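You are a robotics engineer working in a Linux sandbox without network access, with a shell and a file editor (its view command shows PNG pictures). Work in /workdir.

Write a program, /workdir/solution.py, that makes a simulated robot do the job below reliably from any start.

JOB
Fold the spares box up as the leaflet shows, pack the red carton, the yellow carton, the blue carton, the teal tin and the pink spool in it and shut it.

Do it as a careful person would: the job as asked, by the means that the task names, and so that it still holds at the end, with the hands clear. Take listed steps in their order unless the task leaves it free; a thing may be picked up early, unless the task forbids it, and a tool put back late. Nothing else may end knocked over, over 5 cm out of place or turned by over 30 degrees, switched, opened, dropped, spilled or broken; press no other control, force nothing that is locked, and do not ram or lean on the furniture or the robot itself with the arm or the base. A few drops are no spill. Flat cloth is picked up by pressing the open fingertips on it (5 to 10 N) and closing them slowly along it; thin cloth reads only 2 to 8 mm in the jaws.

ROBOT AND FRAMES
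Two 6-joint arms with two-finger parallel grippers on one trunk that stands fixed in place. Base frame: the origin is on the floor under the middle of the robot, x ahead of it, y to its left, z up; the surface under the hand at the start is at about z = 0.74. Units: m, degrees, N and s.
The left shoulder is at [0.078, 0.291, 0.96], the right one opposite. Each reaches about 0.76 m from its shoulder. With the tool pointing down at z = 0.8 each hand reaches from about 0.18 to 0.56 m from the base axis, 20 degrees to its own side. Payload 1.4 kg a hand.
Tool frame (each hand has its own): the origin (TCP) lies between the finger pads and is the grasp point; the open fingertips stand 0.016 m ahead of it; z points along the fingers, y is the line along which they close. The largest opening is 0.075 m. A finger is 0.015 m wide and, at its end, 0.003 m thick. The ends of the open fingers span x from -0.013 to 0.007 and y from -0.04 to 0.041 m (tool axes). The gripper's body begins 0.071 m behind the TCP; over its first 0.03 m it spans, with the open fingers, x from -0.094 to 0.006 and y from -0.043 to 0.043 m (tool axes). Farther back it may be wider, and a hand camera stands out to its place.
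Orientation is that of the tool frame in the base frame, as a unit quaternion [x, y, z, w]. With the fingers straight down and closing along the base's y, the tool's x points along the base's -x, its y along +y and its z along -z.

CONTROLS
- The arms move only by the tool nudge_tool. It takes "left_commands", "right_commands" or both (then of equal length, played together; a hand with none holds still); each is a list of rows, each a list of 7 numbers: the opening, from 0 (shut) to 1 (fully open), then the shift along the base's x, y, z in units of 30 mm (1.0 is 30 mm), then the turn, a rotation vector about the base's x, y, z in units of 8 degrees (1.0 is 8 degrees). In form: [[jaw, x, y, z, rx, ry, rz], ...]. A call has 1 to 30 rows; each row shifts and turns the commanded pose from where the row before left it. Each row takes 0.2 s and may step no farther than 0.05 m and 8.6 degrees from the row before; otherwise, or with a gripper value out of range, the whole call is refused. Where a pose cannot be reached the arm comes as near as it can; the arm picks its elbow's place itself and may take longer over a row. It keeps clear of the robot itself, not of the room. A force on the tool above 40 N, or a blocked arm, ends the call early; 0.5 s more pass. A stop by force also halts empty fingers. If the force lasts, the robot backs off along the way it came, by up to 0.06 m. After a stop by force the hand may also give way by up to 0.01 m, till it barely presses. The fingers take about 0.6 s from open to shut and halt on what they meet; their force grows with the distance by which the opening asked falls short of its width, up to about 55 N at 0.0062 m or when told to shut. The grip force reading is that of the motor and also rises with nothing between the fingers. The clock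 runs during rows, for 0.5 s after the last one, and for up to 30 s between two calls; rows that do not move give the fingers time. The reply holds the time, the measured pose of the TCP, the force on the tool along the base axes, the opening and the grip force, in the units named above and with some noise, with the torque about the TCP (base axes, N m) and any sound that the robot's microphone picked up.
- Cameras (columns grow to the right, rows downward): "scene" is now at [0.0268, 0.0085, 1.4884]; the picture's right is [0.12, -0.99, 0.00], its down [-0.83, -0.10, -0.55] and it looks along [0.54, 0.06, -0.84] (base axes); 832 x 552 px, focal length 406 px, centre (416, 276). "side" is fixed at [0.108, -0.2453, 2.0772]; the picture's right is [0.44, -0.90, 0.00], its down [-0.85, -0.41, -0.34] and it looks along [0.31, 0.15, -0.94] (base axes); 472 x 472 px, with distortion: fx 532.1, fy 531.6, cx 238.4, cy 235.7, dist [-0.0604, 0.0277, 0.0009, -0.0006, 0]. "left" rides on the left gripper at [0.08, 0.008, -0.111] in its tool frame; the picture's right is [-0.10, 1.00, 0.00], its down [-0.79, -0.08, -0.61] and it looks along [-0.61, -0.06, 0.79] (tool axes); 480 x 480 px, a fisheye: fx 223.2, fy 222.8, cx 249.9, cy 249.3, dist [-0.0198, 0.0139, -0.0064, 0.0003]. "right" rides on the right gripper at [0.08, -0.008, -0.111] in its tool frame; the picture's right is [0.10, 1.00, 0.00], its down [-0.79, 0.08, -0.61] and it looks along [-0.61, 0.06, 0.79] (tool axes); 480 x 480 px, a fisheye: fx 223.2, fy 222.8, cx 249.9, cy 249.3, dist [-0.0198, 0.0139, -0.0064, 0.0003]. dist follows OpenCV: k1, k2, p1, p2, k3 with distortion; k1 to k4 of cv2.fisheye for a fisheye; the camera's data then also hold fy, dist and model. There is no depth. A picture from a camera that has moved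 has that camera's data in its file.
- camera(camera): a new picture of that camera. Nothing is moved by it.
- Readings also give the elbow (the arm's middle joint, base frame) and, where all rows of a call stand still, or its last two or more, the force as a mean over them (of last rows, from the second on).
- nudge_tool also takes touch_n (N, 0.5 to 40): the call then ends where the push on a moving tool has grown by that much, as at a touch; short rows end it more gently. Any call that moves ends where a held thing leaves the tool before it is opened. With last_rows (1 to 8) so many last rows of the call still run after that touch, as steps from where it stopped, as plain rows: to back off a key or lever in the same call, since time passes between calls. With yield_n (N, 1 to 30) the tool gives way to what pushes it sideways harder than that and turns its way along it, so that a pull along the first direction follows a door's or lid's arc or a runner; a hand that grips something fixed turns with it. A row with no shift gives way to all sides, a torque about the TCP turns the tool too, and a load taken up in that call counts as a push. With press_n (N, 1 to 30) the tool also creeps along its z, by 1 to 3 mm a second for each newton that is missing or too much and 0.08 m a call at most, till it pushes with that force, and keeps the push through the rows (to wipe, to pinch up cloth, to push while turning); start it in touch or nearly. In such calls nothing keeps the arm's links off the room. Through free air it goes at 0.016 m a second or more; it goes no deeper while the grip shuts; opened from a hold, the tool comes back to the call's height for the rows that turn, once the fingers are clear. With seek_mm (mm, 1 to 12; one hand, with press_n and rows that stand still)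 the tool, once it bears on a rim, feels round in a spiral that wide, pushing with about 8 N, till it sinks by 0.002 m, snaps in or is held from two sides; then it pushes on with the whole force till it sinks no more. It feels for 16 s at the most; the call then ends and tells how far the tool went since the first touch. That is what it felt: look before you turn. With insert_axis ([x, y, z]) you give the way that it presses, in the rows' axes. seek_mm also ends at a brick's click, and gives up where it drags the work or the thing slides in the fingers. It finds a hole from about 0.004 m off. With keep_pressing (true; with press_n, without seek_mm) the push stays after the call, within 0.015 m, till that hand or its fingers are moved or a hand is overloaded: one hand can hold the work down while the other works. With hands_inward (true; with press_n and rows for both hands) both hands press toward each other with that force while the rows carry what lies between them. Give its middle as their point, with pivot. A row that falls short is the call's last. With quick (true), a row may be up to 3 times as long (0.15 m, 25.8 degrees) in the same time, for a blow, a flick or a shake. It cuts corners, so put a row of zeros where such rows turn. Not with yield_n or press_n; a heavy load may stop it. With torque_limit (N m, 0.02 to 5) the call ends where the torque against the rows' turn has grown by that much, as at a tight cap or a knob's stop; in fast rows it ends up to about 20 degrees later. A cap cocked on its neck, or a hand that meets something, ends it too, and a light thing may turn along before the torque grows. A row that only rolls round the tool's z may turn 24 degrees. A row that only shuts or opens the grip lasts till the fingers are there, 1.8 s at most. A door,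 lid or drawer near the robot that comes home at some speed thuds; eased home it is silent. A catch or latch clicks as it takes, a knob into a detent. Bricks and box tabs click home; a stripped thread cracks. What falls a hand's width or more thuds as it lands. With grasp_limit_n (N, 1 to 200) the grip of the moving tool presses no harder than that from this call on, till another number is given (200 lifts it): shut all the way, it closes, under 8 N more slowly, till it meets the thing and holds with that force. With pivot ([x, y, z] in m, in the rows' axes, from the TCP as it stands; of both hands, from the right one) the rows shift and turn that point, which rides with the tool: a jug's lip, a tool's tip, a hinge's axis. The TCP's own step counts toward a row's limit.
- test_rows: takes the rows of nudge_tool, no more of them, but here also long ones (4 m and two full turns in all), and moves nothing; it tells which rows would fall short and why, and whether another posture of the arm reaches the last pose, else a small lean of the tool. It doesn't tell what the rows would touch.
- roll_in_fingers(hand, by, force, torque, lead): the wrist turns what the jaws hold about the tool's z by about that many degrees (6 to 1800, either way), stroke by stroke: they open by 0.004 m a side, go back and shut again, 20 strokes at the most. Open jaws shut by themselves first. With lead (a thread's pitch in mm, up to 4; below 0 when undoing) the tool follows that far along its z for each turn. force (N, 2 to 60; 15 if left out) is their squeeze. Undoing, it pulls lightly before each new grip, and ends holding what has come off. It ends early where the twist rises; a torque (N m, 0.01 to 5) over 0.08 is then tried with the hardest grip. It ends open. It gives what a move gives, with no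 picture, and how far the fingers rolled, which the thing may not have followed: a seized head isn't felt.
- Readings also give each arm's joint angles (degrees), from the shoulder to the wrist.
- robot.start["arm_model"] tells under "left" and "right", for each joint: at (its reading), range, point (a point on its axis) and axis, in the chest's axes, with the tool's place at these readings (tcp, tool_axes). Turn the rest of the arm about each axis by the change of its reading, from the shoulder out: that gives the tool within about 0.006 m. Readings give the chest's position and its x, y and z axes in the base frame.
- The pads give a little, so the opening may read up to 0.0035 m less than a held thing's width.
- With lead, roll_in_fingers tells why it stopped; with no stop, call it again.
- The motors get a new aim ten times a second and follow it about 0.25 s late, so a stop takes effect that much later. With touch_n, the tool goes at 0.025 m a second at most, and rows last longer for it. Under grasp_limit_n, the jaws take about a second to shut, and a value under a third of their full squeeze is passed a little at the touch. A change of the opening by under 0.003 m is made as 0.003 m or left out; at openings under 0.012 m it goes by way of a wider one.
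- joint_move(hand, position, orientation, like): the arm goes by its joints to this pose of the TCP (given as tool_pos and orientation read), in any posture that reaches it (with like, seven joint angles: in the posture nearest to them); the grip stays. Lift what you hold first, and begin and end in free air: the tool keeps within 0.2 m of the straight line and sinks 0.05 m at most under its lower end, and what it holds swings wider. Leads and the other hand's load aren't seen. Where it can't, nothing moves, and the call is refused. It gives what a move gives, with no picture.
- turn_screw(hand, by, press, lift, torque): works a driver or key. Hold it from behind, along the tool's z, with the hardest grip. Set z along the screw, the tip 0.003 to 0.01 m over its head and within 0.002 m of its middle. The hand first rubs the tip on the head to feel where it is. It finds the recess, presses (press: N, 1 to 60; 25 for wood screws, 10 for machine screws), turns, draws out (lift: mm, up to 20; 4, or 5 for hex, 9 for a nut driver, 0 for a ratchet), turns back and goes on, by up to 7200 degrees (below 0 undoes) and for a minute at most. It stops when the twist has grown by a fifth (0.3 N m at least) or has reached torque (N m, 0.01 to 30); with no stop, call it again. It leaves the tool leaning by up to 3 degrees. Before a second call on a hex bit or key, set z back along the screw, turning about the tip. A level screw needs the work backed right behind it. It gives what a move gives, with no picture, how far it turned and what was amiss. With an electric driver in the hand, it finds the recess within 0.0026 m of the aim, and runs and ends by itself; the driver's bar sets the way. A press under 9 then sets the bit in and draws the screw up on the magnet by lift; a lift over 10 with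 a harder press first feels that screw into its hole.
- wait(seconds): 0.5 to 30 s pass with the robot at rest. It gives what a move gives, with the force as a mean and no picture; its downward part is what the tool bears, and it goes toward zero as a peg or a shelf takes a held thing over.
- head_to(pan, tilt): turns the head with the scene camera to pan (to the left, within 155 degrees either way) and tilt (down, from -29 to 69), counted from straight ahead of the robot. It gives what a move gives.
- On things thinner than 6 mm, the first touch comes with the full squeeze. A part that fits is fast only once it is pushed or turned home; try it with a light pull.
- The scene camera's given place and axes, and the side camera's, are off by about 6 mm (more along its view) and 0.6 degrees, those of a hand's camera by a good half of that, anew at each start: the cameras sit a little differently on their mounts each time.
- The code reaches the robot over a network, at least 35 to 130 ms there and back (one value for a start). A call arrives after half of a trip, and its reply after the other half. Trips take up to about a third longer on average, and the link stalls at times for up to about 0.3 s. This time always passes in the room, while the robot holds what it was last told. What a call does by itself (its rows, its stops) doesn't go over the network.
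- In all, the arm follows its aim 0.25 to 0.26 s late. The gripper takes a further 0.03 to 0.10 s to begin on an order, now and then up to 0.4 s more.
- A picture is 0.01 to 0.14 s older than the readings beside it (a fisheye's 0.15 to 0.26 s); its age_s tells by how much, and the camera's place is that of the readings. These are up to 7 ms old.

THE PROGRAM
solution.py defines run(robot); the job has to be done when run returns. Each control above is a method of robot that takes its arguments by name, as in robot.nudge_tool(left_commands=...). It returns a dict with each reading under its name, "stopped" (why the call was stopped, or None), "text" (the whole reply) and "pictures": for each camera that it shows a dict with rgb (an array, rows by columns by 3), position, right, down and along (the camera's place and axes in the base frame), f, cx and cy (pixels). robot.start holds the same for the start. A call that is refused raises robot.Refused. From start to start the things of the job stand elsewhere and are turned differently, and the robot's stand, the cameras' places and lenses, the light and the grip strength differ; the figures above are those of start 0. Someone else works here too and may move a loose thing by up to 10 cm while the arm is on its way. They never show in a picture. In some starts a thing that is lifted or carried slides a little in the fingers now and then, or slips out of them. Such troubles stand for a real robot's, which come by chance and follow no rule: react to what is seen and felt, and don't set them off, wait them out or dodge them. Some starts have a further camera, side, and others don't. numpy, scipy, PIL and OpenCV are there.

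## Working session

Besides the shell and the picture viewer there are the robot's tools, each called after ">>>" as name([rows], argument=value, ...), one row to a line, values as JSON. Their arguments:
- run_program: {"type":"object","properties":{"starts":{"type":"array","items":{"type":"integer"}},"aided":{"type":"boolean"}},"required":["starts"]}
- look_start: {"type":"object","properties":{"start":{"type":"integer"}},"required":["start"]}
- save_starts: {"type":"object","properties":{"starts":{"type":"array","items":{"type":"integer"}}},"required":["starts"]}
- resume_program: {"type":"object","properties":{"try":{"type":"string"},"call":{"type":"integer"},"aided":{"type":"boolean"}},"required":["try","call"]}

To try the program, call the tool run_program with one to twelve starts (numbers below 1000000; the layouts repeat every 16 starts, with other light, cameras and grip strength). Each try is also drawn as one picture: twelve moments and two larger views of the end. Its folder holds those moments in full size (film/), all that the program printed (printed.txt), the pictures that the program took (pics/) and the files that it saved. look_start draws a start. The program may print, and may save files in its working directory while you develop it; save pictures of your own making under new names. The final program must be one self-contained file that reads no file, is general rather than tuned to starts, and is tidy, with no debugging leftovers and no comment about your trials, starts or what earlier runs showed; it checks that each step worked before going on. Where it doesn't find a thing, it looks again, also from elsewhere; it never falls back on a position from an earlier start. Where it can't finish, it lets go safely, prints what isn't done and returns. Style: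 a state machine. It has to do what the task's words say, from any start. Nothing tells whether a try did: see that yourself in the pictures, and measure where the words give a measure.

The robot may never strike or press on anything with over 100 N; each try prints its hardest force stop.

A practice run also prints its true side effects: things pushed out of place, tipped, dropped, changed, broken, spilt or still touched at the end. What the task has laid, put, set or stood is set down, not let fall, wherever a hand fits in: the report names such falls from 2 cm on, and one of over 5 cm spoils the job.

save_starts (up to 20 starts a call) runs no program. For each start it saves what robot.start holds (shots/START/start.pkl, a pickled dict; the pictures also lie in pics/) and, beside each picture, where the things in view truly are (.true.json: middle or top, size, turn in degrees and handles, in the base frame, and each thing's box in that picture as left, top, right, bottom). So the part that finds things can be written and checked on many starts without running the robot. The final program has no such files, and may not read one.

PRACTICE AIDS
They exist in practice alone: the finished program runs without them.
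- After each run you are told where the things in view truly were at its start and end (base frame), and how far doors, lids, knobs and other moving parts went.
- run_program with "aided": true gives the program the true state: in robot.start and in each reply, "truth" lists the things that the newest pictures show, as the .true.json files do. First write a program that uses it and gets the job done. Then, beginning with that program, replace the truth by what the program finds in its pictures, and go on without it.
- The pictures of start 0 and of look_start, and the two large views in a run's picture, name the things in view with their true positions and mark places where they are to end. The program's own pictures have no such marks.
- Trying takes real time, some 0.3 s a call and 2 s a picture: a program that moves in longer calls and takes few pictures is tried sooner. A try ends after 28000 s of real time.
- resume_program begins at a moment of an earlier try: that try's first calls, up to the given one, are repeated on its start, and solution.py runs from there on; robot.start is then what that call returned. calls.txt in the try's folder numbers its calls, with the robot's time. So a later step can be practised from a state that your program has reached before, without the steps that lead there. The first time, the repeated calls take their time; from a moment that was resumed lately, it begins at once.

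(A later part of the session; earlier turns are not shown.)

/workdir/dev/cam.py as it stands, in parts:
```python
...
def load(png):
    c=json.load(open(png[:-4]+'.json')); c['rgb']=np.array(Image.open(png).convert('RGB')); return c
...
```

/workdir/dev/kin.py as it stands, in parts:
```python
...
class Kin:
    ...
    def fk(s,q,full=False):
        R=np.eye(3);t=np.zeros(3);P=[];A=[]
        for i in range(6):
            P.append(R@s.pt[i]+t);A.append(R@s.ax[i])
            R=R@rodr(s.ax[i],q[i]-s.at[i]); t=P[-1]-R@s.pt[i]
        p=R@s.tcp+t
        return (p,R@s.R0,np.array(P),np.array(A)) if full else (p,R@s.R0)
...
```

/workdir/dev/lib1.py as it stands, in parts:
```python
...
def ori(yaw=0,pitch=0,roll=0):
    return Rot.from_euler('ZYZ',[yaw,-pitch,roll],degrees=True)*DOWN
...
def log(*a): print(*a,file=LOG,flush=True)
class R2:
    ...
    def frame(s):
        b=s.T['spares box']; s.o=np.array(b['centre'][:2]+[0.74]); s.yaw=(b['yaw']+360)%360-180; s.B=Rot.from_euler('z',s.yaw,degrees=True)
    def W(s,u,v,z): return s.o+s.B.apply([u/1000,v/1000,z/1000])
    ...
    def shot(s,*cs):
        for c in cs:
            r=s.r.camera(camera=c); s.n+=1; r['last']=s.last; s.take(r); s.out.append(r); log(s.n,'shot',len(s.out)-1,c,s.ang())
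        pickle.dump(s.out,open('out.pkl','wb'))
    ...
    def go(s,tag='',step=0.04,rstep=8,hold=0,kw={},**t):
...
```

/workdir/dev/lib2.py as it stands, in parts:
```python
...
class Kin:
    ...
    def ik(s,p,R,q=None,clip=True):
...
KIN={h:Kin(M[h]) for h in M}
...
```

View /tmp/a.png

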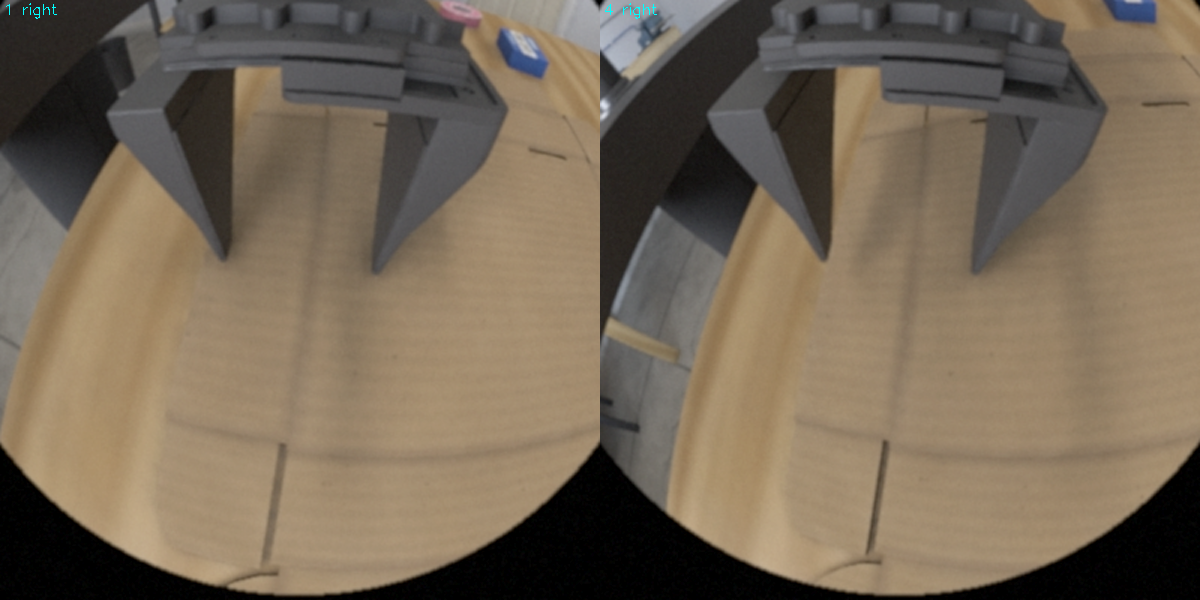

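```bash
mkdir -p /workdir/src; cd /workdir/src; cat > a_geometry.py <<'E'
"""Folds the spares box, packs the five spares in it and shuts it.

Lengths are in millimetres and angles in degrees, except where the robot is addressed.
Box frame: origin on the table under the middle of the box's floor, u (x) toward the far side,
v (y) toward the front wall, z up.
"""
import cv2
import numpy as np
from scipy import ndimage
from scipy.spatial.transform import Rotation

X, Y, Z = np.eye(3)
TABLE_Z = 740.0


# ---------------------------------------------------------------- geometry

def vec(*values):
    return np.array(values, float)


def unit(v):
    v = np.asarray(v, float)
    return v / (np.linalg.norm(v, axis=-1, keepdims=True) + 1e-12)


def sin(degrees):
    return np.sin(np.radians(degrees))


def cos(degrees):
    return np.cos(np.radians(degrees))


def wrap(degrees, period=360.0):
    return (degrees + period / 2) % period - period / 2


def bearing(v):
    return np.degrees(np.arctan2(v[1], v[0]))


def turn(rotvec):
    """Rotation matrix of a rotation vector in degrees."""
    return cv2.Rodrigues(np.radians(np.asarray(rotvec, float)))[0]


def rotvec(matrix):
    return Rotation.from_matrix(matrix[:3, :3]).as_rotvec(degrees=True)


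def pose(rotation=np.eye(3), position=(0, 0, 0)):
    result = np.eye(4)
    result[:3, :3], result[:3, 3] = rotation, position
    return result


def inverse(frame):
    return pose(frame[:3, :3].T, -frame[:3, :3].T @ frame[:3, 3])


def apply(frame, points):
    return np.asarray(points, float) @ frame[:3, :3].T + frame[:3, 3]


def about(point, rotation, shift=(0, 0, 0)):
    """The motion that turns about a point by a rotation vector and then shifts."""
    matrix = turn(rotation)
    return pose(matrix, np.asarray(point) - matrix @ point + shift)


def within(polygon, points, margin=0.0):
    """Which plane points lie in a convex polygon, or less than margin outside it."""
    sides = np.roll(polygon, -1, axis=0) - polygon
    normals = unit(sides[:, ::-1] * [1, -1])
    normals *= np.sign(((polygon - polygon.mean(0)) * normals).sum(1))[:, None]
    return (points @ normals.T - (polygon * normals).sum(1)).max(-1) < margin


E
cat > b_model.py <<'E'
# ---------------------------------------------------------------- the blank

CARD = 3.0


class Panel:
    """A rigid piece of the blank, given as it lies flat; it reaches out from its crease."""

    def __init__(self, parent, hinge, outward, corners, kinds):
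        self.parent = parent
        self.hinge = vec(*hinge, CARD / 2)
        self.outward = vec(*outward, 0)
        self.axis = np.cross(self.outward, Z)
        self.corners = np.array(corners, float)
        self.kinds = kinds  # a letter for each side: c crease, e cut edge, s slit while flat, - none


def strip(parent, v0, v1, half0, half1, kinds):
    corners = [(-half0, v0), (half0, v0), (half1, v1), (-half1, v1)]
    return Panel(parent, (0, v0), (0, np.sign(v1 - v0)), corners, kinds)


def cut_blank():
    panels = {
        "floor": strip(None, -91.5, 91.5, 101.5, 101.5, "----"),
        "front": strip("floor", 91.5, 140.5, 103, 103, "cs-s"),
        "top": strip("front", 140.5, 147.5, 99, 99, "c---"),
        "inner": strip("top", 147.5, 194, 98, 98, "ceee"),
        "back": strip("floor", -91.5, -141, 103, 103, "cs-s"),
        "lid": strip("back", -141, -313, 97, 97, "c---"),
        "flap": strip("lid", -313, -352.5, 93, 82, "ceee"),
    }
    for name, s in (("near", -1), ("far", 1)):
        def mirrored(*corners):
            return [(s * u, v) for u, v in corners]
        panels[name + " side"] = Panel(
            "floor", (s * 101.5, 0), (s, 0), mirrored((101.5, -88.5), (101.5, 88.5), (151, 88.5), (151, -88.5)), "c-e-")
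        panels[name + " front ear"] = Panel(
            name + " side", (0, 88.5), (0, 1),
            mirrored((104.5, 88.5), (149.5, 88.5), (149.5, 128), (140, 148), (104.5, 148)), "ceees")
        panels[name + " back ear"] = Panel(
            name + " side", (0, -88.5), (0, -1),
            mirrored((104.5, -88.5), (149.5, -88.5), (149.5, -125), (140, -143), (104.5, -143)), "ceees")
        panels[name + " wing"] = Panel(
            "lid", (s * 97, 0), (s, 0), mirrored((97, -303), (97, -146), (122, -161), (139, -190), (139, -288)), "c-eee")
    return panels


PANELS = cut_blank()
NAMES = list(PANELS)


def panel_frames(angles):
    """For each panel the motion from where it lies flat to where the crease angles put it."""
    frames = {}
    for name, panel in PANELS.items():
        if panel.parent is None:
            frames[name] = np.eye(4)
        elif angles.get(name, 0):
            frames[name] = frames[panel.parent] @ about(panel.hinge, panel.axis * angles[name])
        else:
            frames[name] = frames[panel.parent]
    return frames


def hidden(frames, eye, points):
    """Which points some panel hides from the eye."""
    result = np.zeros(len(points), bool)
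    for name, panel in PANELS.items():
        back = inverse(frames[name])
        start, ends = apply(back, eye) - Z * CARD / 2, apply(back, points) - Z * CARD / 2
        beyond = ends[:, 2] * np.sign(start[2]) < -CARD
        share = start[2] / np.where(beyond, start[2] - ends[:, 2], 1)
        result |= beyond & within(panel.corners, (start + share[:, None] * (ends - start))[:, :2], 2.0)
    return result


E
cat > c_picture.py <<'E'
# ---------------------------------------------------------------- pictures

class Picture:
    """A camera's picture with its lens and its pose as the robot reads it."""

    def __init__(self, data):
        self.rgb = np.ascontiguousarray(data["rgb"])
        axes = np.array([data["right"], data["down"], data["along"]], float).T
        self.pose = pose(Rotation.from_matrix(axes).as_matrix(), 1000 * np.asarray(data["position"], float))
        self.focal = vec(data["f"], data.get("fy", data["f"]))
        self.centre = vec(data["cx"], data["cy"]) - 0.5
        self.fisheye = data.get("model") == "fisheye"
        self.dist = np.asarray(data.get("dist", np.zeros(5)), float)
        red, green, blue = np.moveaxis(np.log(self.rgb.astype(np.float32) + 4), 2, 0)
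        # brightness, yellowness and redness; light and shade add to the first alone
        self.tones = np.dstack([(red + green + blue) / 3, (red + green) / 2 - blue, red - green])

    def pixels(self, points):
        """Where points given in the camera's own frame show."""
        x, y, z = np.moveaxis(points, -1, 0)
        k = self.dist
        if self.fisheye:
            radius = np.hypot(x, y) + 1e-9
            angle = np.arctan2(radius, z)
            gain = angle * np.polyval([k[3], k[2], k[1], k[0], 1], np.minimum(angle, 1.5) ** 2) / radius
            u, v = x * gain, y * gain
        else:
            a, b = x / np.maximum(z, 1), y / np.maximum(z, 1)
            r2 = a * a + b * b
            gain = np.polyval([k[4], k[1], k[0], 1], r2)
            u = a * gain + 2 * k[2] * a * b + k[3] * (r2 + 2 * a * a)
            v = b * gain + 2 * k[3] * a * b + k[2] * (r2 + 2 * b * b)
        return np.stack([u, v], -1) * self.focal + self.centre

    def shows(self, pixels):
        height, width = self.rgb.shape[:2]
        inside = ((pixels > 3) & (pixels < [width - 4, height - 4])).all(-1)
        return inside & (np.linalg.norm(pixels - self.centre, axis=-1) < 236) if self.fisheye else inside

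    def sample(self, pixels, image=None):
        grid = pixels.astype(np.float32).reshape(pixels.shape[0], -1, 2)
        values = cv2.remap(self.tones if image is None else image, grid, None, cv2.INTER_LINEAR)
        return values.reshape(pixels.shape[:-1] + values.shape[2:])


E
cat > d_fit.py <<'E'
# ---------------------------------------------------------------- fitting the blank's lines to a picture

class Strokes:
    """The creases and cut edges of the flat blank, in short pieces."""

    def __init__(self):
        rows = []
        for index, panel in enumerate(PANELS.values()):
            for a, b, kind in zip(panel.corners, np.roll(panel.corners, -1, axis=0), panel.kinds):
                if kind != "-":
                    rows += self.pieces(index, a, b, kind, panel.corners.mean(0))
        for s in (-1, 1):
            rows += self.pieces(0, vec(s * 37, 85), vec(s * 75, 85), "o", vec(0, 0))
        self.panel, self.kind, self.middle, self.half, self.out = map(np.array, zip(*rows))

    @staticmethod
    def pieces(index, a, b, kind, inside):
        along = unit(b - a)
        a, b = a + 3 * along, b - 3 * along
        count = max(1, round(np.linalg.norm(b - a) / 19))
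        out = vec(along[1], -along[0])
        out *= np.sign(out @ (a - inside))
        return [(index, kind, vec(*(a + (b - a) * (i + 0.5) / count), CARD / 2), vec(*(b - a) / count / 2, 0), vec(*out, 0))
                for i in range(count)]


STROKES = Strokes()


def place_strokes(angles, face):
    """Middles, half lengths, outward directions and normals of the strokes on the given face of the card."""
    frames = panel_frames(angles)
    each = np.array([frames[name] for name in NAMES])[STROKES.panel]
    middle, half, out = (np.einsum("nij,nj->ni", each[:, :3, :3], v) for v in (STROKES.middle, STROKES.half, STROKES.out))
    normal = each[:, :3, 2]
    return middle + each[:, :3, 3] + normal * np.reshape(face, (-1, 1)) * CARD / 2, half, out, normal


class Evidence:
    """For each visible stroke, how much the picture looks like it at each offset across it."""
    STEP = 0.5

    def __init__(self, picture, camera, angles, reach):
        self.picture = picture
        eye, view = camera[:3, 3], inverse(camera)
        middle, half, out, normal = place_strokes(angles, 0)
        facing = (unit(eye - middle) * normal).sum(1)
        self.face = np.sign(facing)
        middle = middle + normal * self.face[:, None] * CARD / 2

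        def show(points):
            return picture.pixels(apply(view, points))
        centre = show(middle)
        along = show(middle + half) - show(middle - half)
        across = unit(along[:, ::-1] * [1, -1])
        scale = ((show(middle + out) - centre) * across).sum(1)
        across *= np.sign(scale)[:, None]
        rim = ((show(middle - normal * self.face[:, None] * CARD) - centre) * across).sum(1)
        kind = STROKES.kind.copy()
        slits = np.flatnonzero(kind == "s")
        gaps = np.linalg.norm(middle[slits, None] - middle[None, slits], axis=-1)
        paired = ((gaps < 12) & (out[slits] @ out[slits].T < -0.98)).any(1)
        kind[slits[~paired]] = "e"
        keep = picture.shows(centre) & (np.linalg.norm(along, axis=1) > 2.5) & ~hidden(panel_frames(angles), eye, middle)
        keep &= (np.abs(facing) > 0.15) | (kind == "e")
        self.index = np.flatnonzero(keep)
        self.centre, self.across, self.kind = centre[keep], across[keep], kind[keep]
        self.offsets = np.arange(-reach - 5, reach + 5.1, self.STEP)
        self.scores = np.zeros((len(self.index), len(self.offsets)))
        self.clear = np.zeros(self.scores.shape, bool)
        if len(self.index):
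            line = show(middle[keep, None] + half[keep, None] * np.linspace(-0.9, 0.9, 10)[:, None])
            grid = line[:, :, None] + self.across[:, None, None] * self.offsets[:, None]
            self.rate(picture.sample(grid), picture.shows(grid), np.abs(scale[keep]), rim[keep])

    def rate(self, tones, shown, scale, rim):
        warm = tones[..., 1] + tones[..., 2]
        usual = np.percentile(warm[:, :, len(self.offsets) // 2], 65)
        brown = shown & (np.abs(warm - usual) < 0.3)
        self.clear = ndimage.minimum_filter1d(brown.mean(1), 9, axis=1) > 0.85
        for i, profile in enumerate(tones.mean(1)):
            def slope(channel, sigma, order):
                width = sigma / self.STEP
                values = profile[:, channel] - profile[:, channel].mean()
                return ndimage.gaussian_filter1d(values, width, order=order, mode="nearest") * width ** order
            if self.kind[i] == "c":
                score = np.maximum(slope(0, max(1.1, 1.6 * scale[i]), 2), 0) / 0.022
            elif self.kind[i] == "e":
                step = np.hypot(slope(0, 1.1, 1) / 0.04, slope(1, 1.5, 1) / 0.025)
                dark = np.maximum(slope(0, max(1.0, rim[i] / 2), 2), 0) / 0.04
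                dark = np.interp(self.offsets + rim[i] / 2, self.offsets, dark)
                score = step if rim[i] < 0.4 else np.maximum(dark, 0.3 * np.minimum(step, 2))
            else:
                score = np.abs(slope(0, max(1.0, (1.8 if self.kind[i] == "o" else 0.9) * scale[i]), 2)) / 0.05
                score = np.interp(self.offsets + (0.8 * scale[i] if self.kind[i] == "s" else 0), self.offsets, score)
            peak = ndimage.maximum_filter1d(score, 13) + 1e-6
            self.scores[i] = (score / peak) ** 2 * peak ** 2 / (0.5 + peak ** 2) * self.clear[i]

    def shifts(self, camera, angles):
        """How far across themselves the strokes move in the picture with another pose."""
        middle = place_strokes(angles, self.face)[0][self.index]
        return ((self.picture.pixels(apply(inverse(camera), middle)) - self.centre) * self.across).sum(1)


class Fit:
    """Finds the parameters at which the blank's lines best lie on those of some pictures.

    model(x) gives the cameras' poses in the box frame and the crease angles; spread is how far
    each parameter is expected to lie from zero.
    """

    def __init__(self, pictures, model, spread):
        self.pictures, self.model, self.spread = pictures, model, np.asarray(spread, float)
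        self.x = np.zeros(len(spread))
        self.random = np.random.default_rng(0)
        self.matched, self.share, self.error = 0, 0.0, self.spread
        self.seen = dict.fromkeys(NAMES, (0, 0))
        for reach, breadth in ((45, 1.0), (20, 0.35), (6, 0), (4, 0)):
            if not self.linearise(reach):
                break
            if breadth:
                self.search(breadth)
            else:
                self.polish()
        self.cameras, self.angles = model(self.x)

    def linearise(self, reach):
        cameras, angles = self.model(self.x)
        self.evidence = [Evidence(p, c, angles, reach) for p, c in zip(self.pictures, cameras)]
        self.scores = np.vstack([e.scores for e in self.evidence])
        self.offsets = self.evidence[0].offsets
        columns = []
        for step in np.diag(self.spread * 0.01):
            cameras, angles = self.model(self.x + step)
            columns.append(np.concatenate([e.shifts(c, angles) for e, c in zip(self.evidence, cameras)]) / 0.01)
        self.slopes = np.array(columns).T
        return len(self.scores) >= 6

    def search(self, breadth):
        """Cross-entropy search, with the scores blurred as far as the candidates still scatter."""
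        now = self.x / self.spread
        mean, cover = np.zeros(len(now)), np.eye(len(now)) * breadth ** 2
        rows = np.arange(len(self.scores))
        widths = vec(0.7, 1.5, 3, 6)
        blurred = np.array([ndimage.gaussian_filter1d(ndimage.maximum_filter1d(
            self.scores, 1 + 2 * int(w), axis=1), w / Evidence.STEP * 0.6, axis=1) for w in widths])
        for _ in range(14):
            tries = self.random.multivariate_normal(mean, cover, 1500, method="cholesky")
            shifts = tries @ self.slopes.T
            level = np.abs(np.log(shifts.std(0)[:, None] * 0.35 / widths + 1e-9)).argmin(1)
            columns = np.clip((shifts - self.offsets[0]) / Evidence.STEP + 0.5, 0, len(self.offsets) - 1).astype(int)
            merit = blurred[level, rows][rows, columns].sum(1) - 0.25 * ((tries + now) ** 2).sum(1)
            best = tries[np.argsort(-merit)[:60]]
            mean = best.mean(0)
            cover = 0.75 * np.atleast_2d(np.cov(best.T)) + 0.25 * cover
        self.x = (now + mean) * self.spread

    def polish(self):
        """Robust least squares on the nearest peaks."""
        now, step = self.x / self.spread, np.zeros(len(self.x))
        for width in (2.0, 1.5, 1.0, 1.0):
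            shifts = self.slopes @ step
            top = (self.scores * np.exp(-0.5 * ((self.offsets - shifts[:, None]) / (2 * width)) ** 2)).argmax(1)
            near = self.scores ** 2 * (np.abs(self.offsets - self.offsets[top, None]) < 1.6) + 1e-12
            peaks = near @ self.offsets / near.sum(1)
            strength = np.sqrt(near.max(1))
            weight = strength / (1 + ((peaks - shifts) / width) ** 2) ** 2
            normal = (self.slopes.T * weight) @ self.slopes / 0.7 ** 2 + np.eye(len(now))
            step = np.linalg.solve(normal, self.slopes.T @ (weight * peaks) / 0.7 ** 2 - now)
        self.x = (now + step) * self.spread
        self.error = np.sqrt(np.diag(np.linalg.inv(normal))) * self.spread
        self.misses = peaks - self.slopes @ step
        self.hits = (np.abs(self.misses) < 1.5) & (strength > 0.3)
        clear = np.concatenate([e.clear[:, len(self.offsets) // 2] for e in self.evidence]) | self.hits
        panel = np.concatenate([STROKES.panel[e.index] for e in self.evidence])
        self.matched, self.share = int(self.hits.sum()), self.hits.sum() / max(1, clear.sum())
        self.seen = {name: (int(self.hits[panel == i].sum()), int(clear[panel == i].sum())) for i, name in enumerate(NAMES)}


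E
cat > ../dev/vis.py <<'E'
import glob,pickle,time
for f in sorted(glob.glob('/workdir/src/[a-e]_*.py')): exec(compile(open(f).read(),f,'exec'))
from PIL import Image
np.set_printoptions(precision=1,suppress=True,linewidth=200)
def runout(n): return pickle.load(open(glob.glob('/workdir/runs/%03d_*/out.pkl'%n)[0],'rb'))
def toolpose(L,h): return pose(Rotation.from_quat(L[h+'_orientation']).as_matrix(),1000*np.array(L[h+'_tool_pos']))
def drawfit(fit,k=0,S=2,crop=None):
    e=fit.evidence[k]; p=e.picture; o=sum(len(x.index) for x in fit.evidence[:k])
    im=cv2.resize(p.rgb,None,fx=S,fy=S,interpolation=cv2.INTER_CUBIC); im=(255*(im/255.)**0.8).astype(np.uint8)
    m,hf,_,_=place_strokes(fit.angles,e.face); v=inverse(fit.cameras[k])
    for j,i in enumerate(e.index):
        a,b=((p.pixels(apply(v,np.array([m[i]-.4*hf[i],m[i]+.4*hf[i]])))+.5)*S-.5)*16
        cv2.line(im,tuple(a.astype(int)),tuple(b.astype(int)),(0,255,0) if fit.hits[o+j] else (255,0,0) if e.clear[j,len(e.offsets)//2] else (0,0,255),1,cv2.LINE_AA,4)
    if p.fisheye: return np.ascontiguousarray(im[::-1,::-1][int(100*S):])
    c=(p.pixels(apply(v,vec(0,-60,20)))*S).astype(int); im=np.pad(im,((600,600),(600,600),(0,0)))
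    return im[c[1]+600-int(190*S):c[1]+600+int(190*S),c[0]+600-int(240*S):c[0]+600+int(240*S)]
def sheet(ims,n,f='/tmp/a.png'):
    ims=[cv2.resize(i,ims[0].shape[1::-1]) for i in ims]
    while len(ims)%n: ims.append(ims[0]*0)
    Image.fromarray(np.vstack([np.hstack(ims[i:i+n]) for i in range(0,len(ims),n)])).save(f)
E
cd ../dev; cat > t1.py <<'E'
from vis import *
ims=[];res={}
for run in (4,8):
  for i,r in enumerate(runout(run)):
    (h,c),=r['pictures'].items(); p=Picture(c)
    if run==4 and i>16: continue
    B=pose(turn(Z*1.2),(439.4,-160.8,740))
    cam=inverse(B)@p.pose
    if h in('left','right'):
        tip=apply(inverse(B)@toolpose(r['last'],h),(0,0,15)); sp=[3,3,3,8,8,8]
    else: tip=cam[:3,3]; sp=[.6,.6,.6,6,6,8]
    t=time.time()
    f=Fit([p],lambda x:([about(tip,x[:3],x[3:])@cam],{}),sp)
    print(run,i,h,tip,f.x,f.error,f.matched,'%.2f'%f.share,'%.2f'%f.misses[f.hits].std(),'%.1fs'%(time.time()-t))
    if (run,i) in ((4,0),(4,6),(4,10),(8,1)): ims.append(drawfit(f,S=1.6))
sheet(ims,2)
E
python3 t1.py
```

```text
4 0 scene [-417.4  139.1  747. ] [ 0.1  0.2 -0.3 -5.5  0.7  4.1] [0.2 0.2 0.1 2.4 2.7 2.3] 178 0.95 0.37 0.2s
4 1 side [ 193.9  292.4 1123.9] [ 0.2  0.2  0.3  1.1 -2.   2.5] [0.2 0.2 0.1 4.7 3.7 2.7] 193 0.93 0.43 0.2s
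4 2 right [ -25.1 -289.3   76.4] [-1.4  3.8  1.8  2.   8.3 -3.4] [0.1 0.2 0.1 0.5 0.3 0.4] 120 0.95 0.55 0.1s
4 3 right [  89.3 -290.8   71.9] [ -1.4   4.    1.5 -10.2   2.3  -7.1] [0.2 0.3 0.1 0.8 0.3 0.8] 80 0.99 0.43 0.1s
4 4 right [  76.1 -121.5   62.8] [-2.8  3.7  2.1 -0.3  0.4 -3.8] [0.1 0.3 0.1 0.6 0.2 0.3] 99 0.93 0.49 0.1s
4 5 right [ -55.  -118.7   62.6] [-3.   2.9  2.1  2.3 -1.6 -3. ] [0.1 0.2 0.1 0.2 0.2 0.3] 140 0.81 0.56 0.2s
4 6 right [-49.8 112.8  47.1] [-4.4  0.9  2.1  5.5 -8.  -3.5] [0.1 0.1 0.1 0.2 0.2 0.4] 129 0.90 0.52 0.2s
4 7 right [ 49.8 112.6  47. ] [ -4.4   1.8   1.3  -7.3 -14.7  -5.1] [0.1 0.2 0.1 0.5 0.2 0.3] 102 0.86 0.50 0.1s
4 8 right [-23.6 111.   14.1] [-4.4  1.1  2.1  4.3 -7.6 -3.9] [0.1 0.2 0.1 0.2 0.2 0.3] 105 0.88 0.52 0.1s
4 9 right [ -8.  -38.2 171. ] [-3.6  2.1  2.1  1.7 -2.7 -3.6] [0.1 0.2 0.1 0.8 0.5 0.3] 175 0.91 0.47 0.2s
4 10 left [-76.9 233.1 169.3] [-0.6 -0.4  1.2 -3.7  7.6  5.9] [0.1 0.2 0.1 1.  0.8 0.8] 143 0.88 0.45 0.2s
4 11 scene [-417.4  139.1  747. ] [-0.   0.2 -0.4 -5.1  3.4  3.2] [0.3 0.3 0.1 3.6 4.  2.9] 84 0.93 0.35 0.2s
4 12 left [-76.9 233.1 169.3] [-0.6 -0.3  1.1 -3.3  7.5  5.7] [0.1 0.2 0.1 1.  0.8 0.9] 143 0.89 0.43 0.2s
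4 13 scene [-417.4  139.1  747. ] [ 0.9  0.1  0.8  2.2  5.5 -6.4] [0.3 0.3 0.2 3.8 4.2 4. ] 40 0.26 0.65 0.2s
4 14 left [-76.9 233.1 169.3] [-0.6 -0.3  1.1 -3.1  7.7  6.1] [0.1 0.2 0.1 1.  0.8 0.8] 144 0.88 0.46 0.2s
4 15 right [-144.2   81.4  145.2] [-5.5 -0.3  1.9  7.  -6.  -1.6] [0.3 0.2 0.1 0.6 1.1 0.8] 103 0.84 0.45 0.1s
4 16 left [-76.9 233.1 169.3] [-0.6 -0.4  1.1 -3.5  7.4  5.7] [0.1 0.2 0.1 1.  0.8 0.8] 147 0.91 0.45 0.2s
8 0 scene [-417.   145.8  744.5] [ 0.   0.2 -0.3 -5.6  0.9  4.1] [0.2 0.2 0.1 2.6 3.1 2.6] 144 0.97 0.40 0.2s
8 1 right [-115.8   -1.6    0.7] [-4.7  1.1  2.   7.8 -6.2  1.1] [0.2 0.1 0.1 0.2 0.2 0.4] 66 0.80 0.46 0.1s
8 2 right [-113.6   -3.     9.7] [-4.   1.5  2.9  7.3 -4.6  3.4] [0.2 0.2 0.1 0.3 0.2 0.5] 62 0.85 0.44 0.1s
8 3 right [-115.5   -1.6   -0.5] [-5.   0.9  1.9  9.  -6.4  2.4] [0.2 0.1 0.1 0.2 0.2 0.4] 66 0.80 0.46 0.1s
8 4 right [-111.8   -2.9    7.7] [-4.2  1.8  2.8  6.8 -5.5  5.2] [0.2 0.2 0.1 0.3 0.2 0.5] 61 0.84 0.46 0.1s
```

View /tmp/a.png

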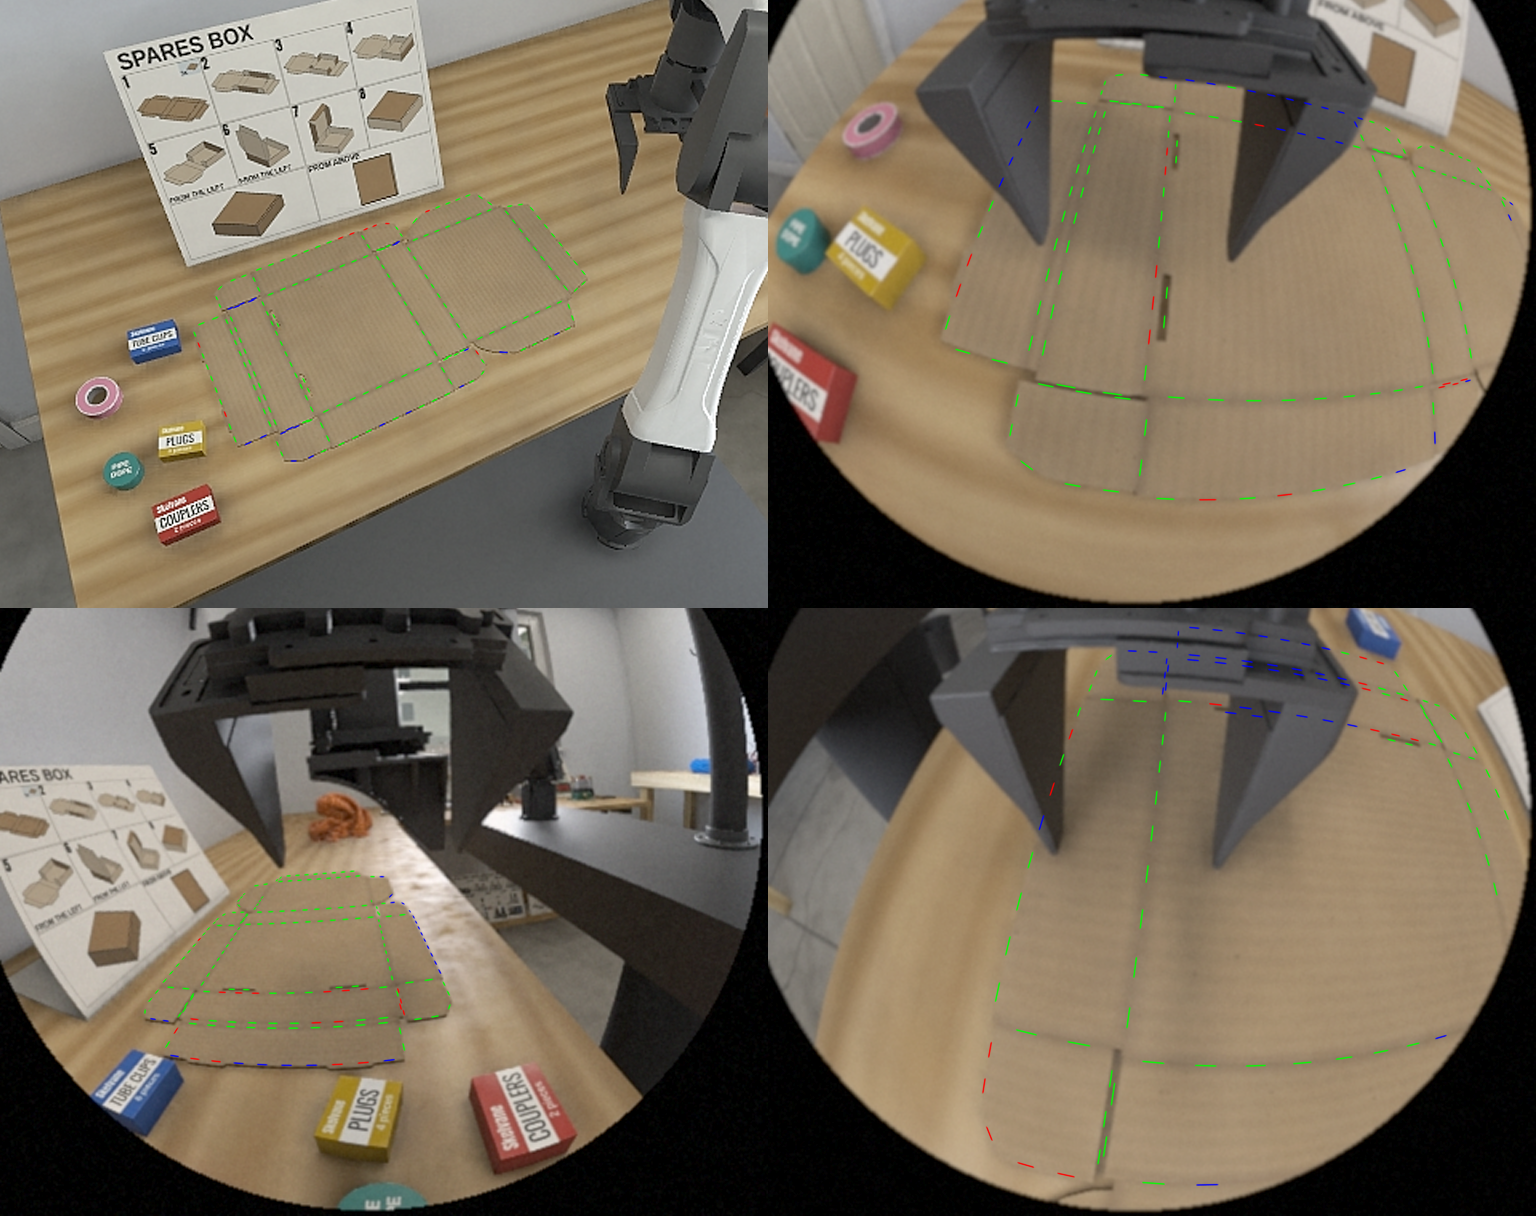

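```bash
cd /workdir
cat dev/lib1.py dev/lib2.py > solution.py; cat >> solution.py <<'E'
def run(robot):
    R=R2(robot)
    rng=np.random.default_rng(1)
    park={'left':([0.3,0.42,0.97],ori(20,15),1),'right':([0.25,-0.58,0.97],ori(-50,15),1)}
    R.go(**park); robot.head_to(pan=-20,tilt=60); R.shot('scene')
    for h in H:
        n=0;sy=0.3 if h=='left' else -0.3
        while n<18:
            uvz=np.array([rng.uniform(-120,100),rng.uniform(-60,180) if h=='left' else rng.uniform(-330,140),rng.uniform(40,130)])
            w=R.W(*uvz); yaw=np.degrees(np.arctan2(w[1]-sy,w[0]-0.06))-R.yaw
            t=R.tip(uvz,(yaw+rng.uniform(-50,50),rng.uniform(-5,40),rng.uniform(-70,70)),1 if n%6 else (0,.5,.25)[n//6])
            q,e=KIN[h].ik(t[0],t[1].as_matrix())
            if e>1e-4 or np.degrees(q[2])<30 or abs(np.degrees(q[5]))>105 or np.degrees(q[3])>80 or w[0]<0.27: continue
            R.go(**{h:t},hold=2); R.shot(h); n+=1
        R.go(**{h:park[h]})
E
```

```text
(no output)
```

>>> run_program(starts=[11,22], aided=true)

```text
start 11: the program ran to its end; ended at 117 s after 77 calls; force stops 0; side effects: none; picture: runs/009_start11/film.png
truly, at the start (base frame, m): spares box middle [0.439, -0.161, 0.741], turned -179.0 degrees; red carton middle [0.283, 0.11, 0.751], turned -91.0 degrees; spares box inside top [0.439, -0.163, 0.743], turned -179.0 degrees; yellow carton middle [0.372, 0.09, 0.751], turned -105.0 degrees; blue carton middle [0.527, 0.086, 0.751], turned -97.0 degrees; teal tin middle [0.365, 0.164, 0.751], turned -97.0 degrees; pink spool middle [0.477, 0.172, 0.748], turned -100.0 degrees; spares box right side middle [0.313, -0.163, 0.741], turned to 0.0 degrees (shut 90.0, open 0.0); spares box right back ear middle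 [0.316, -0.279, 0.741], turned to 0.0 degrees (shut 90.0, open 0.0); spares box right front ear middle [0.311, -0.046, 0.741], turned to -0.0 degrees (shut 90.0, open 0.0); spares box back wall middle [0.442, -0.277, 0.741], turned to -0.0 degrees (shut 90.0, open 0.0); spares box front wall middle [0.437, -0.045, 0.741], turned to -0.0 degrees (shut 90.0, open 0.0); spares box wall top middle [0.437, -0.017, 0.741], turned to -0.0 degrees (shut 90.0, open 0.0); spares box inner wall middle [0.436, 0.011, 0.741], turned to 0.0 degrees (shut 90.0, open 0.0); spares box left side middle [0.566, -0.159, 0.741], turned to 0.0 degrees (shut 90.0, open 0.0); spares box left back ear middle [0.568, -0.274, 0.741], turned to 0.0 degrees (shut 90.0, open 0.0)
truly, at the end (base frame, m): spares box middle [0.439, -0.161, 0.741], turned -179.0 degrees; red carton middle [0.283, 0.11, 0.751], turned -91.0 degrees; spares box inside top [0.439, -0.163, 0.743], turned -179.0 degrees; yellow carton middle [0.372, 0.09, 0.751], turned -105.0 degrees; blue carton middle [0.527, 0.086, 0.751], turned -97.0 degrees; teal tin middle [0.365, 0.164, 0.751], turned -97.0 degrees; pink spool middle [0.477, 0.172, 0.748], turned -100.0 degrees; spares box right lid wing middle [0.328, -0.393, 0.741], turned to 0.0 degrees (shut 90.0, open 0.0); spares box lid flap middle [0.446, -0.495, 0.741], turned to 0.0 degrees (shut 90.0, open 0.0); spares box lid middle [0.444, -0.388, 0.741], turned to 0.0 degrees (shut 90.0, open 0.0); spares box right back ear middle [0.316, -0.279, 0.741], turned to 0.0 degrees (shut 90.0, open 0.0); spares box back wall middle [0.442, -0.277, 0.741], turned to -0.0 degrees (shut 90.0, open 0.0); spares box left lid wing middle [0.56, -0.389, 0.741], turned to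 0.0 degrees (shut 90.0, open 0.0)
truly, parts that move: spares box right side turns from 90 (shut) to 0 (open) degrees: 0 at the start, 0 to 0 on the way, 0 at the end; spares box right back ear turns from 90 (shut) to 0 (open) degrees: 0 at the start, 0 to 0 on the way, 0 at the end; spares box right front ear turns from 90 (shut) to 0 (open) degrees: -0 at the start, -0 to -0 on the way, -0 at the end; spares box back wall turns from 90 (shut) to 0 (open) degrees: -0 at the start, -0 to -0 on the way, -0 at the end; spares box front wall turns from 90 (shut) to 0 (open) degrees: -0 at the start, -0 to -0 on the way, -0 at the end; spares box wall top turns from 90 (shut) to 0 (open) degrees: -0 at the start, -0 to -0 on the way, -0 at the end; spares box inner wall turns from 90 (shut) to 0 (open) degrees: 0 at the start, 0 to 0 on the way, 0 at the end; spares box left side turns from 90 (shut) to 0 (open) degrees: 0 at the start, 0 to 0 on the way, 0 at the end

start 22: the program ran to its end; ended at 115 s after 77 calls; force stops 0; side effects: none; picture: runs/009_start22/film.png
truly, at the start (base frame, m): spares box middle [0.45, -0.1, 0.741], turned 170.0 degrees; red carton middle [0.325, 0.161, 0.751], turned -89.0 degrees; spares box inside top [0.45, -0.102, 0.743], turned 170.0 degrees; yellow carton middle [0.414, 0.178, 0.751], turned -103.0 degrees; blue carton middle [0.528, 0.202, 0.751], turned -96.0 degrees; teal tin middle [0.364, 0.268, 0.751], turned -100.0 degrees; pink spool middle [0.458, 0.274, 0.748], turned -93.0 degrees; spares box right side middle [0.326, -0.078, 0.741], turned to 0.0 degrees (shut 90.0, open 0.0); spares box right front ear middle [0.347, 0.037, 0.741], turned to -0.0 degrees (shut 90.0, open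 0.0); spares box right back ear middle [0.306, -0.192, 0.741], turned to 0.0 degrees (shut 90.0, open 0.0); spares box front wall middle [0.471, 0.014, 0.741], turned to -0.0 degrees (shut 90.0, open 0.0); spares box back wall middle [0.43, -0.215, 0.741], turned to -0.0 degrees (shut 90.0, open 0.0); spares box wall top middle [0.476, 0.041, 0.741], turned to -0.0 degrees (shut 90.0, open 0.0); spares box inner wall middle [0.481, 0.068, 0.741], turned to 0.0 degrees (shut 90.0, open 0.0); spares box right lid wing middle [0.296, -0.307, 0.741], turned to 0.0 degrees (shut 90.0, open 0.0); spares box left side middle [0.575, -0.123, 0.741], turned to 0.0 degrees (shut 90.0, open 0.0)
truly, at the end (base frame, m): spares box middle [0.45, -0.1, 0.741], turned 170.0 degrees; red carton middle [0.325, 0.161, 0.751], turned -89.0 degrees; spares box inside top [0.45, -0.102, 0.743], turned 170.0 degrees; yellow carton middle [0.414, 0.178, 0.751], turned -103.0 degrees; blue carton middle [0.528, 0.202, 0.751], turned -96.0 degrees; teal tin middle [0.364, 0.268, 0.751], turned -100.0 degrees; pink spool middle [0.458, 0.274, 0.748], turned -93.0 degrees; spares box lid flap middle [0.392, -0.429, 0.741], turned to 0.0 degrees (shut 90.0, open 0.0); spares box right lid wing middle [0.296, -0.307, 0.741], turned to 0.0 degrees (shut 90.0, open 0.0); spares box lid middle [0.41, -0.324, 0.741], turned to 0.0 degrees (shut 90.0, open 0.0); spares box left lid wing middle [0.524, -0.348, 0.741], turned to 0.0 degrees (shut 90.0, open 0.0)
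truly, parts that move: spares box right side turns from 90 (shut) to 0 (open) degrees: 0 at the start, 0 to 0 on the way, 0 at the end; spares box right front ear turns from 90 (shut) to 0 (open) degrees: -0 at the start, -0 to -0 on the way, -0 at the end; spares box right back ear turns from 90 (shut) to 0 (open) degrees: 0 at the start, 0 to 0 on the way, 0 at the end; spares box front wall turns from 90 (shut) to 0 (open) degrees: -0 at the start, -0 to -0 on the way, -0 at the end; spares box back wall turns from 90 (shut) to 0 (open) degrees: -0 at the start, -0 to -0 on the way, -0 at the end; spares box wall top turns from 90 (shut) to 0 (open) degrees: -0 at the start, -0 to -0 on the way, -0 at the end; spares box inner wall turns from 90 (shut) to 0 (open) degrees: 0 at the start, 0 to 0 on the way, 0 at the end; spares box right lid wing turns from 90 (shut) to 0 (open) degrees: 0 at the start, 0 to 0 on the way, 0 at the end
```

```bash
cd /workdir/dev; ls ../runs; cat > t2.py <<'E'
from vis import *
from kin import KIN
from scipy.optimize import least_squares
D={}
for run in (9,10):
  out=runout(run); b=[t for t in out[0]['truth'] if t['name']=='spares box'][0]
  B=pose(turn(Z*(b['yaw']+180)),(b['centre'][0]*1000,b['centre'][1]*1000,740))
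  for i,r in enumerate(out[1:]):
    (h,c),=r['pictures'].items(); p=Picture(c)
    cam=inverse(B)@p.pose; T=toolpose(r['last'],h)
    tip=apply(inverse(B)@T,(0,0,15))
    f=Fit([p],lambda x:([about(tip,x[:3],x[3:])@cam],{}),[3,3,3,8,8,8])
    if f.share<0.7: print('bad',run,i,f.share,f.matched); continue
    D.setdefault((run,h),[]).append(dict(q=np.radians(np.array(r['last'][h+'_joint angles'])[[0,1,3,4,5,6]]),T=T,mount=inverse(T)@p.pose,cam=B@f.cameras[0],i=i+1,x=f.x,B=B))
pickle.dump(D,open('/tmp/D.pkl','wb'))
E
python3 t2.py; cat > t3.py <<'E'
from vis import *
from kin import KIN
from scipy.optimize import least_squares
D=pickle.load(open('/tmp/D.pkl','rb'))
for (run,h),L in D.items():
    k=KIN[h]
    for i,d in enumerate(L):
        d['q']=k.ik(d['T'][:3,3]/1000,d['T'][:3,:3],d['q'],False)[0]
        d['dir']=np.sign(d['q']-L[i-1]['q'])*(i>0)
        p,R,P,A=k.fk(d['q'],True)
        ms=[(1.4,(P[1]+P[2])/2,1),(1.0,(P[2]+P[3])/2,2),(0.47,(P[3]+P[4])/2,3),(0.4,P[5],4),(0.7,p+R@[-.044,0,-.09],5)]
        d['g']=np.array([sum(m*9.81*A[j]@np.cross(c-P[j],-Z) for m,c,l in ms if l>=j) for j in range(6)])
    def res(x,use):
        x=x*use;r=[]
        for d in L:
            p,R=k.fk(d['q']+np.radians(x[:6]+x[18:24]*d['g']+x[24:30]*d['dir']+x[30:36]*(d['q']-k.at)))
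            C=about(d['B'][:3,3],x[15:18],x[12:15])@pose(R,p*1000)@d['mount']@pose(turn(x[6:9]),x[9:12])
            Tm=C@inverse(d['mount']); To=d['cam']@inverse(d['mount'])
            r+=[*(Tm[:3,3]-To[:3,3]),*(3*rotvec(Tm@inverse(To)))]
        return np.r_[r,x/np.r_[[3]*6,[.4]*3,[3]*3,[10]*3,[1]*3,[.5]*6,[.5]*6,[2]*6]]
    print(run,h,'raw',res(np.zeros(36),0)[:-36].reshape(-1,6).std(0))
    for name,use in (('off',np.r_[[1]*18,[0]*18]),('off+g',np.r_[[1]*24,[0]*12]),('+dir',np.r_[[1]*30,[0]*6]),('all',np.ones(36))):
        s=least_squares(res,np.zeros(36),args=(use,)); print('  ',name,s.fun[:-36].reshape(-1,6).std(0),*([s.x[i:i+6] for i in range(0,36,6)] if name in('off','all') else []))
E
python3 t3.py
```

```text
002_start7
003_start7
004_start11
005_start11
006_start11
007_start11
008_start11
009_start11
009_start22Traceback (most recent call last):
  File "/workdir/dev/t2.py", line 6, in <module>
    out=runout(run); b=[t for t in out[0]['truth'] if t['name']=='spares box'][0]
  File "/workdir/dev/vis.py", line 5, in runout
    def runout(n): return pickle.load(open(glob.glob('/workdir/runs/%03d_*/out.pkl'%n)[0],'rb'))
                                           ~~~~~~~~~~~~~~~~~~~~~~~~~~~~~~~~~~~~~~~~~~~^^^
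IndexError: list index out of range
Traceback (most recent call last):
  File "/workdir/dev/t3.py", line 4, in <module>
    D=pickle.load(open('/tmp/D.pkl','rb'))
                  ~~~~^^^^^^^^^^^^^^^^^^^
FileNotFoundError: [Errno 2] No such file or directory: '/tmp/D.pkl'
```

```bash
cd /workdir/dev; sed -i "s#^def runout.*#def runout(n,s='*'): return pickle.load(open(glob.glob('/workdir/runs/%03d_start%s/out.pkl'%(n,s))[0],'rb'))#" vis.py; sed -i 's/for run in (9,10)/for run in (11,22)/; s/runout(run)/runout(9,run)/' t2.py; python3 t2.py; python3 t3.py
```

```text
11 left raw [1.6 2.3 1.6 0.9 0.7 0.7]
   off [0.5 0.5 0.7 0.4 0.4 0.4] [-0.3  1.1  0.1 -1.6 -1.   1. ] [ 0.3 -0.1 -0.1  1.   3.1 -7. ] [-2.5  3.3  6.9  0.  -1.   0. ] [11.2  1.3  1.4 11.1 15.6  4.4] [ 1.4  8.7  6.7 10.7  8.8  1.6] [ 1.9 18.1 12.2  9.8  6.1  8.1]
   off+g [0.5 0.5 0.7 0.4 0.4 0.4]
   +dir [0.4 0.5 0.7 0.4 0.4 0.4]
   all [0.4 0.4 0.7 0.4 0.4 0.3] [-0.4 -0.  -0.1 -1.1 -1.   0.9] [ 0.2 -0.  -0.1  0.8  2.  -5.7] [-2.3  3.   4.8 -0.1 -1.   0. ] [-0.   0.   0.   0.2  0.  -0. ] [-0.1  0.   0.1  0.  -0.  -0. ] [ 0.3  0.3  0.2 -0.1 -0.7 -0. ]
11 right raw [1.7 5.3 3.2 3.4 2.8 1.6]
   off [0.7 0.7 0.6 0.6 1.  0.6] [ 1.2 -0.2  0.9  3.2  3.4 -0.4] [-0.3  0.  -0.   0.5  1.5  2.2] [17.8  4.7 -2.5  0.4 -0.3  0.3] [112.2  22.9  11.   28.   18.3  25.9] [14.2 38.4 17.2 13.6 32.7  1.6] [25.1 33.9  4.7 23.2  1.3 40.9]
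   off+g [0.8 0.6 0.4 0.5 0.8 0.6]
   +dir [0.6 0.4 0.4 0.5 0.8 0.4]
   all [0.5 0.5 0.4 0.5 0.6 0.4] [ 1.2 -0.9  0.   3.8  3.5 -0.3] [-0.3  0.  -0.   0.5  1.1  3.1] [16.3  4.7 -3.   0.5 -0.2  0.2] [-0.   0.1  0.1  0.6  0.   0. ] [-0.1 -0.   0.   0.  -0.1  0. ] [-0.2  0.4  0.5  1.  -0.5 -0.1]
22 left raw [4.3 2.  1.7 2.2 1.4 0.7]
   off [0.6 0.6 0.6 0.4 0.7 0.3] [ 0.6  0.7  0.4 -2.2  2.1  2.7] [-0.2  0.1  0.2 -4.3  1.1 -0.2] [-4.6  0.5  7.8 -0.1 -1.   0.2] [17.9 21.7  7.8  5.  16.1  9.8] [1.3 4.5 2.2 1.9 6.6 1.7] [4.4 2.7 9.6 5.  2.1 3.9]
   off+g [0.5 0.5 0.6 0.3 0.6 0.3]
   +dir [0.5 0.4 0.6 0.3 0.6 0.3]
   all [0.4 0.3 0.6 0.3 0.5 0.3] [ 0.5 -0.7  0.4 -2.1  2.1  2.7] [-0.3  0.1  0.2 -4.3  0.3  1. ] [-3.3 -0.9  4.6 -0.2 -1.   0.2] [-0.   0.   0.1  0.1  0.  -0. ] [-0.1 -0.   0.   0.  -0.   0. ] [ 0.4  0.1 -0.3 -0.4 -0.6  0. ]
22 right raw [2.4 2.4 1.4 1.6 1.8 0.7]
   off [0.8 0.6 0.8 0.8 1.1 0.3] [-0.1  0.5  0.5 -0.6 -0.5  1.9] [-0.1 -0.1 -0.1  1.   0.   5.3] [ 2.6 -0.3  4.2 -0.1 -0.9  0.1] [12.2  5.6  4.9  4.4 16.5  0.8] [16.4  6.1  7.8 11.4  6.9  4.9] [ 9.7  4.   3.6 10.9 24.4  5.2]
   off+g [0.9 0.5 0.6 0.7 0.6 0.3]
   +dir [0.8 0.5 0.6 0.7 0.7 0.3]
   all [0.7 0.5 0.6 0.6 0.6 0.3] [-0.  -1.8  0.9  0.1 -0.3  1.9] [-0.  -0.  -0.   0.8 -0.7  6.2] [ 3.4  0.2  1.3  0.1 -0.9  0.1] [-0.   0.2 -0.1  0.4  0.   0. ] [-0.1 -0.   0.1  0.1 -0.1  0. ] [ 0.2 -0.2  0.2  0.2 -0.2 -0. ]
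```

```bash
cd /workdir/dev
cat > t4.py <<'E'
from vis import *
MT={(11,'left'):[ 0.2,0,-0.1,0.8,2.3,-6],(11,'right'):[-0.3,0,0,0.5,1.2,2.8],(22,'left'):[-0.3,0.1,0.2,-4.3,0.6,0.5],(22,'right'):[0,0,0,0.9,-0.4,5.8]}
ims=[]
for (s,h),m in MT.items():
    out=[r for r in runout(9,s) if h in r['pictures'] and r['last'][h+'_grip_width']>0.074]
    P=[Picture(r['pictures'][h]) for r in out]
    med=np.median([p.rgb for p in P],0).astype(np.uint8)
    mount=inverse(toolpose(out[0]['last'],h))@P[0].pose@pose(turn(m[:3]),m[3:])
    sc=0.15
    yy,zz=np.meshgrid(np.r_[np.arange(-60,-30,sc),np.arange(30,60,sc)],np.arange(-40,20,sc))
    im=P[0].sample(P[0].pixels(apply(inverse(mount),np.dstack([0*yy+3,yy,zz]))),med); im=(255*(im/255.)**0.6).astype(np.uint8)
    for z in (-30,-20,-10,0,10,15): cv2.line(im,(0,int((z+40)/sc)),(400,int((z+40)/sc)),(0,200,255),1)
    for x in (10,20,22.5,37.5,40,50): cv2.line(im,(int(x/sc),0),(int(x/sc),400),(0,200,255),1)
    ims.append(im)
sheet(ims,4)
E
python3 t4.py
```

```text
(no output)
```

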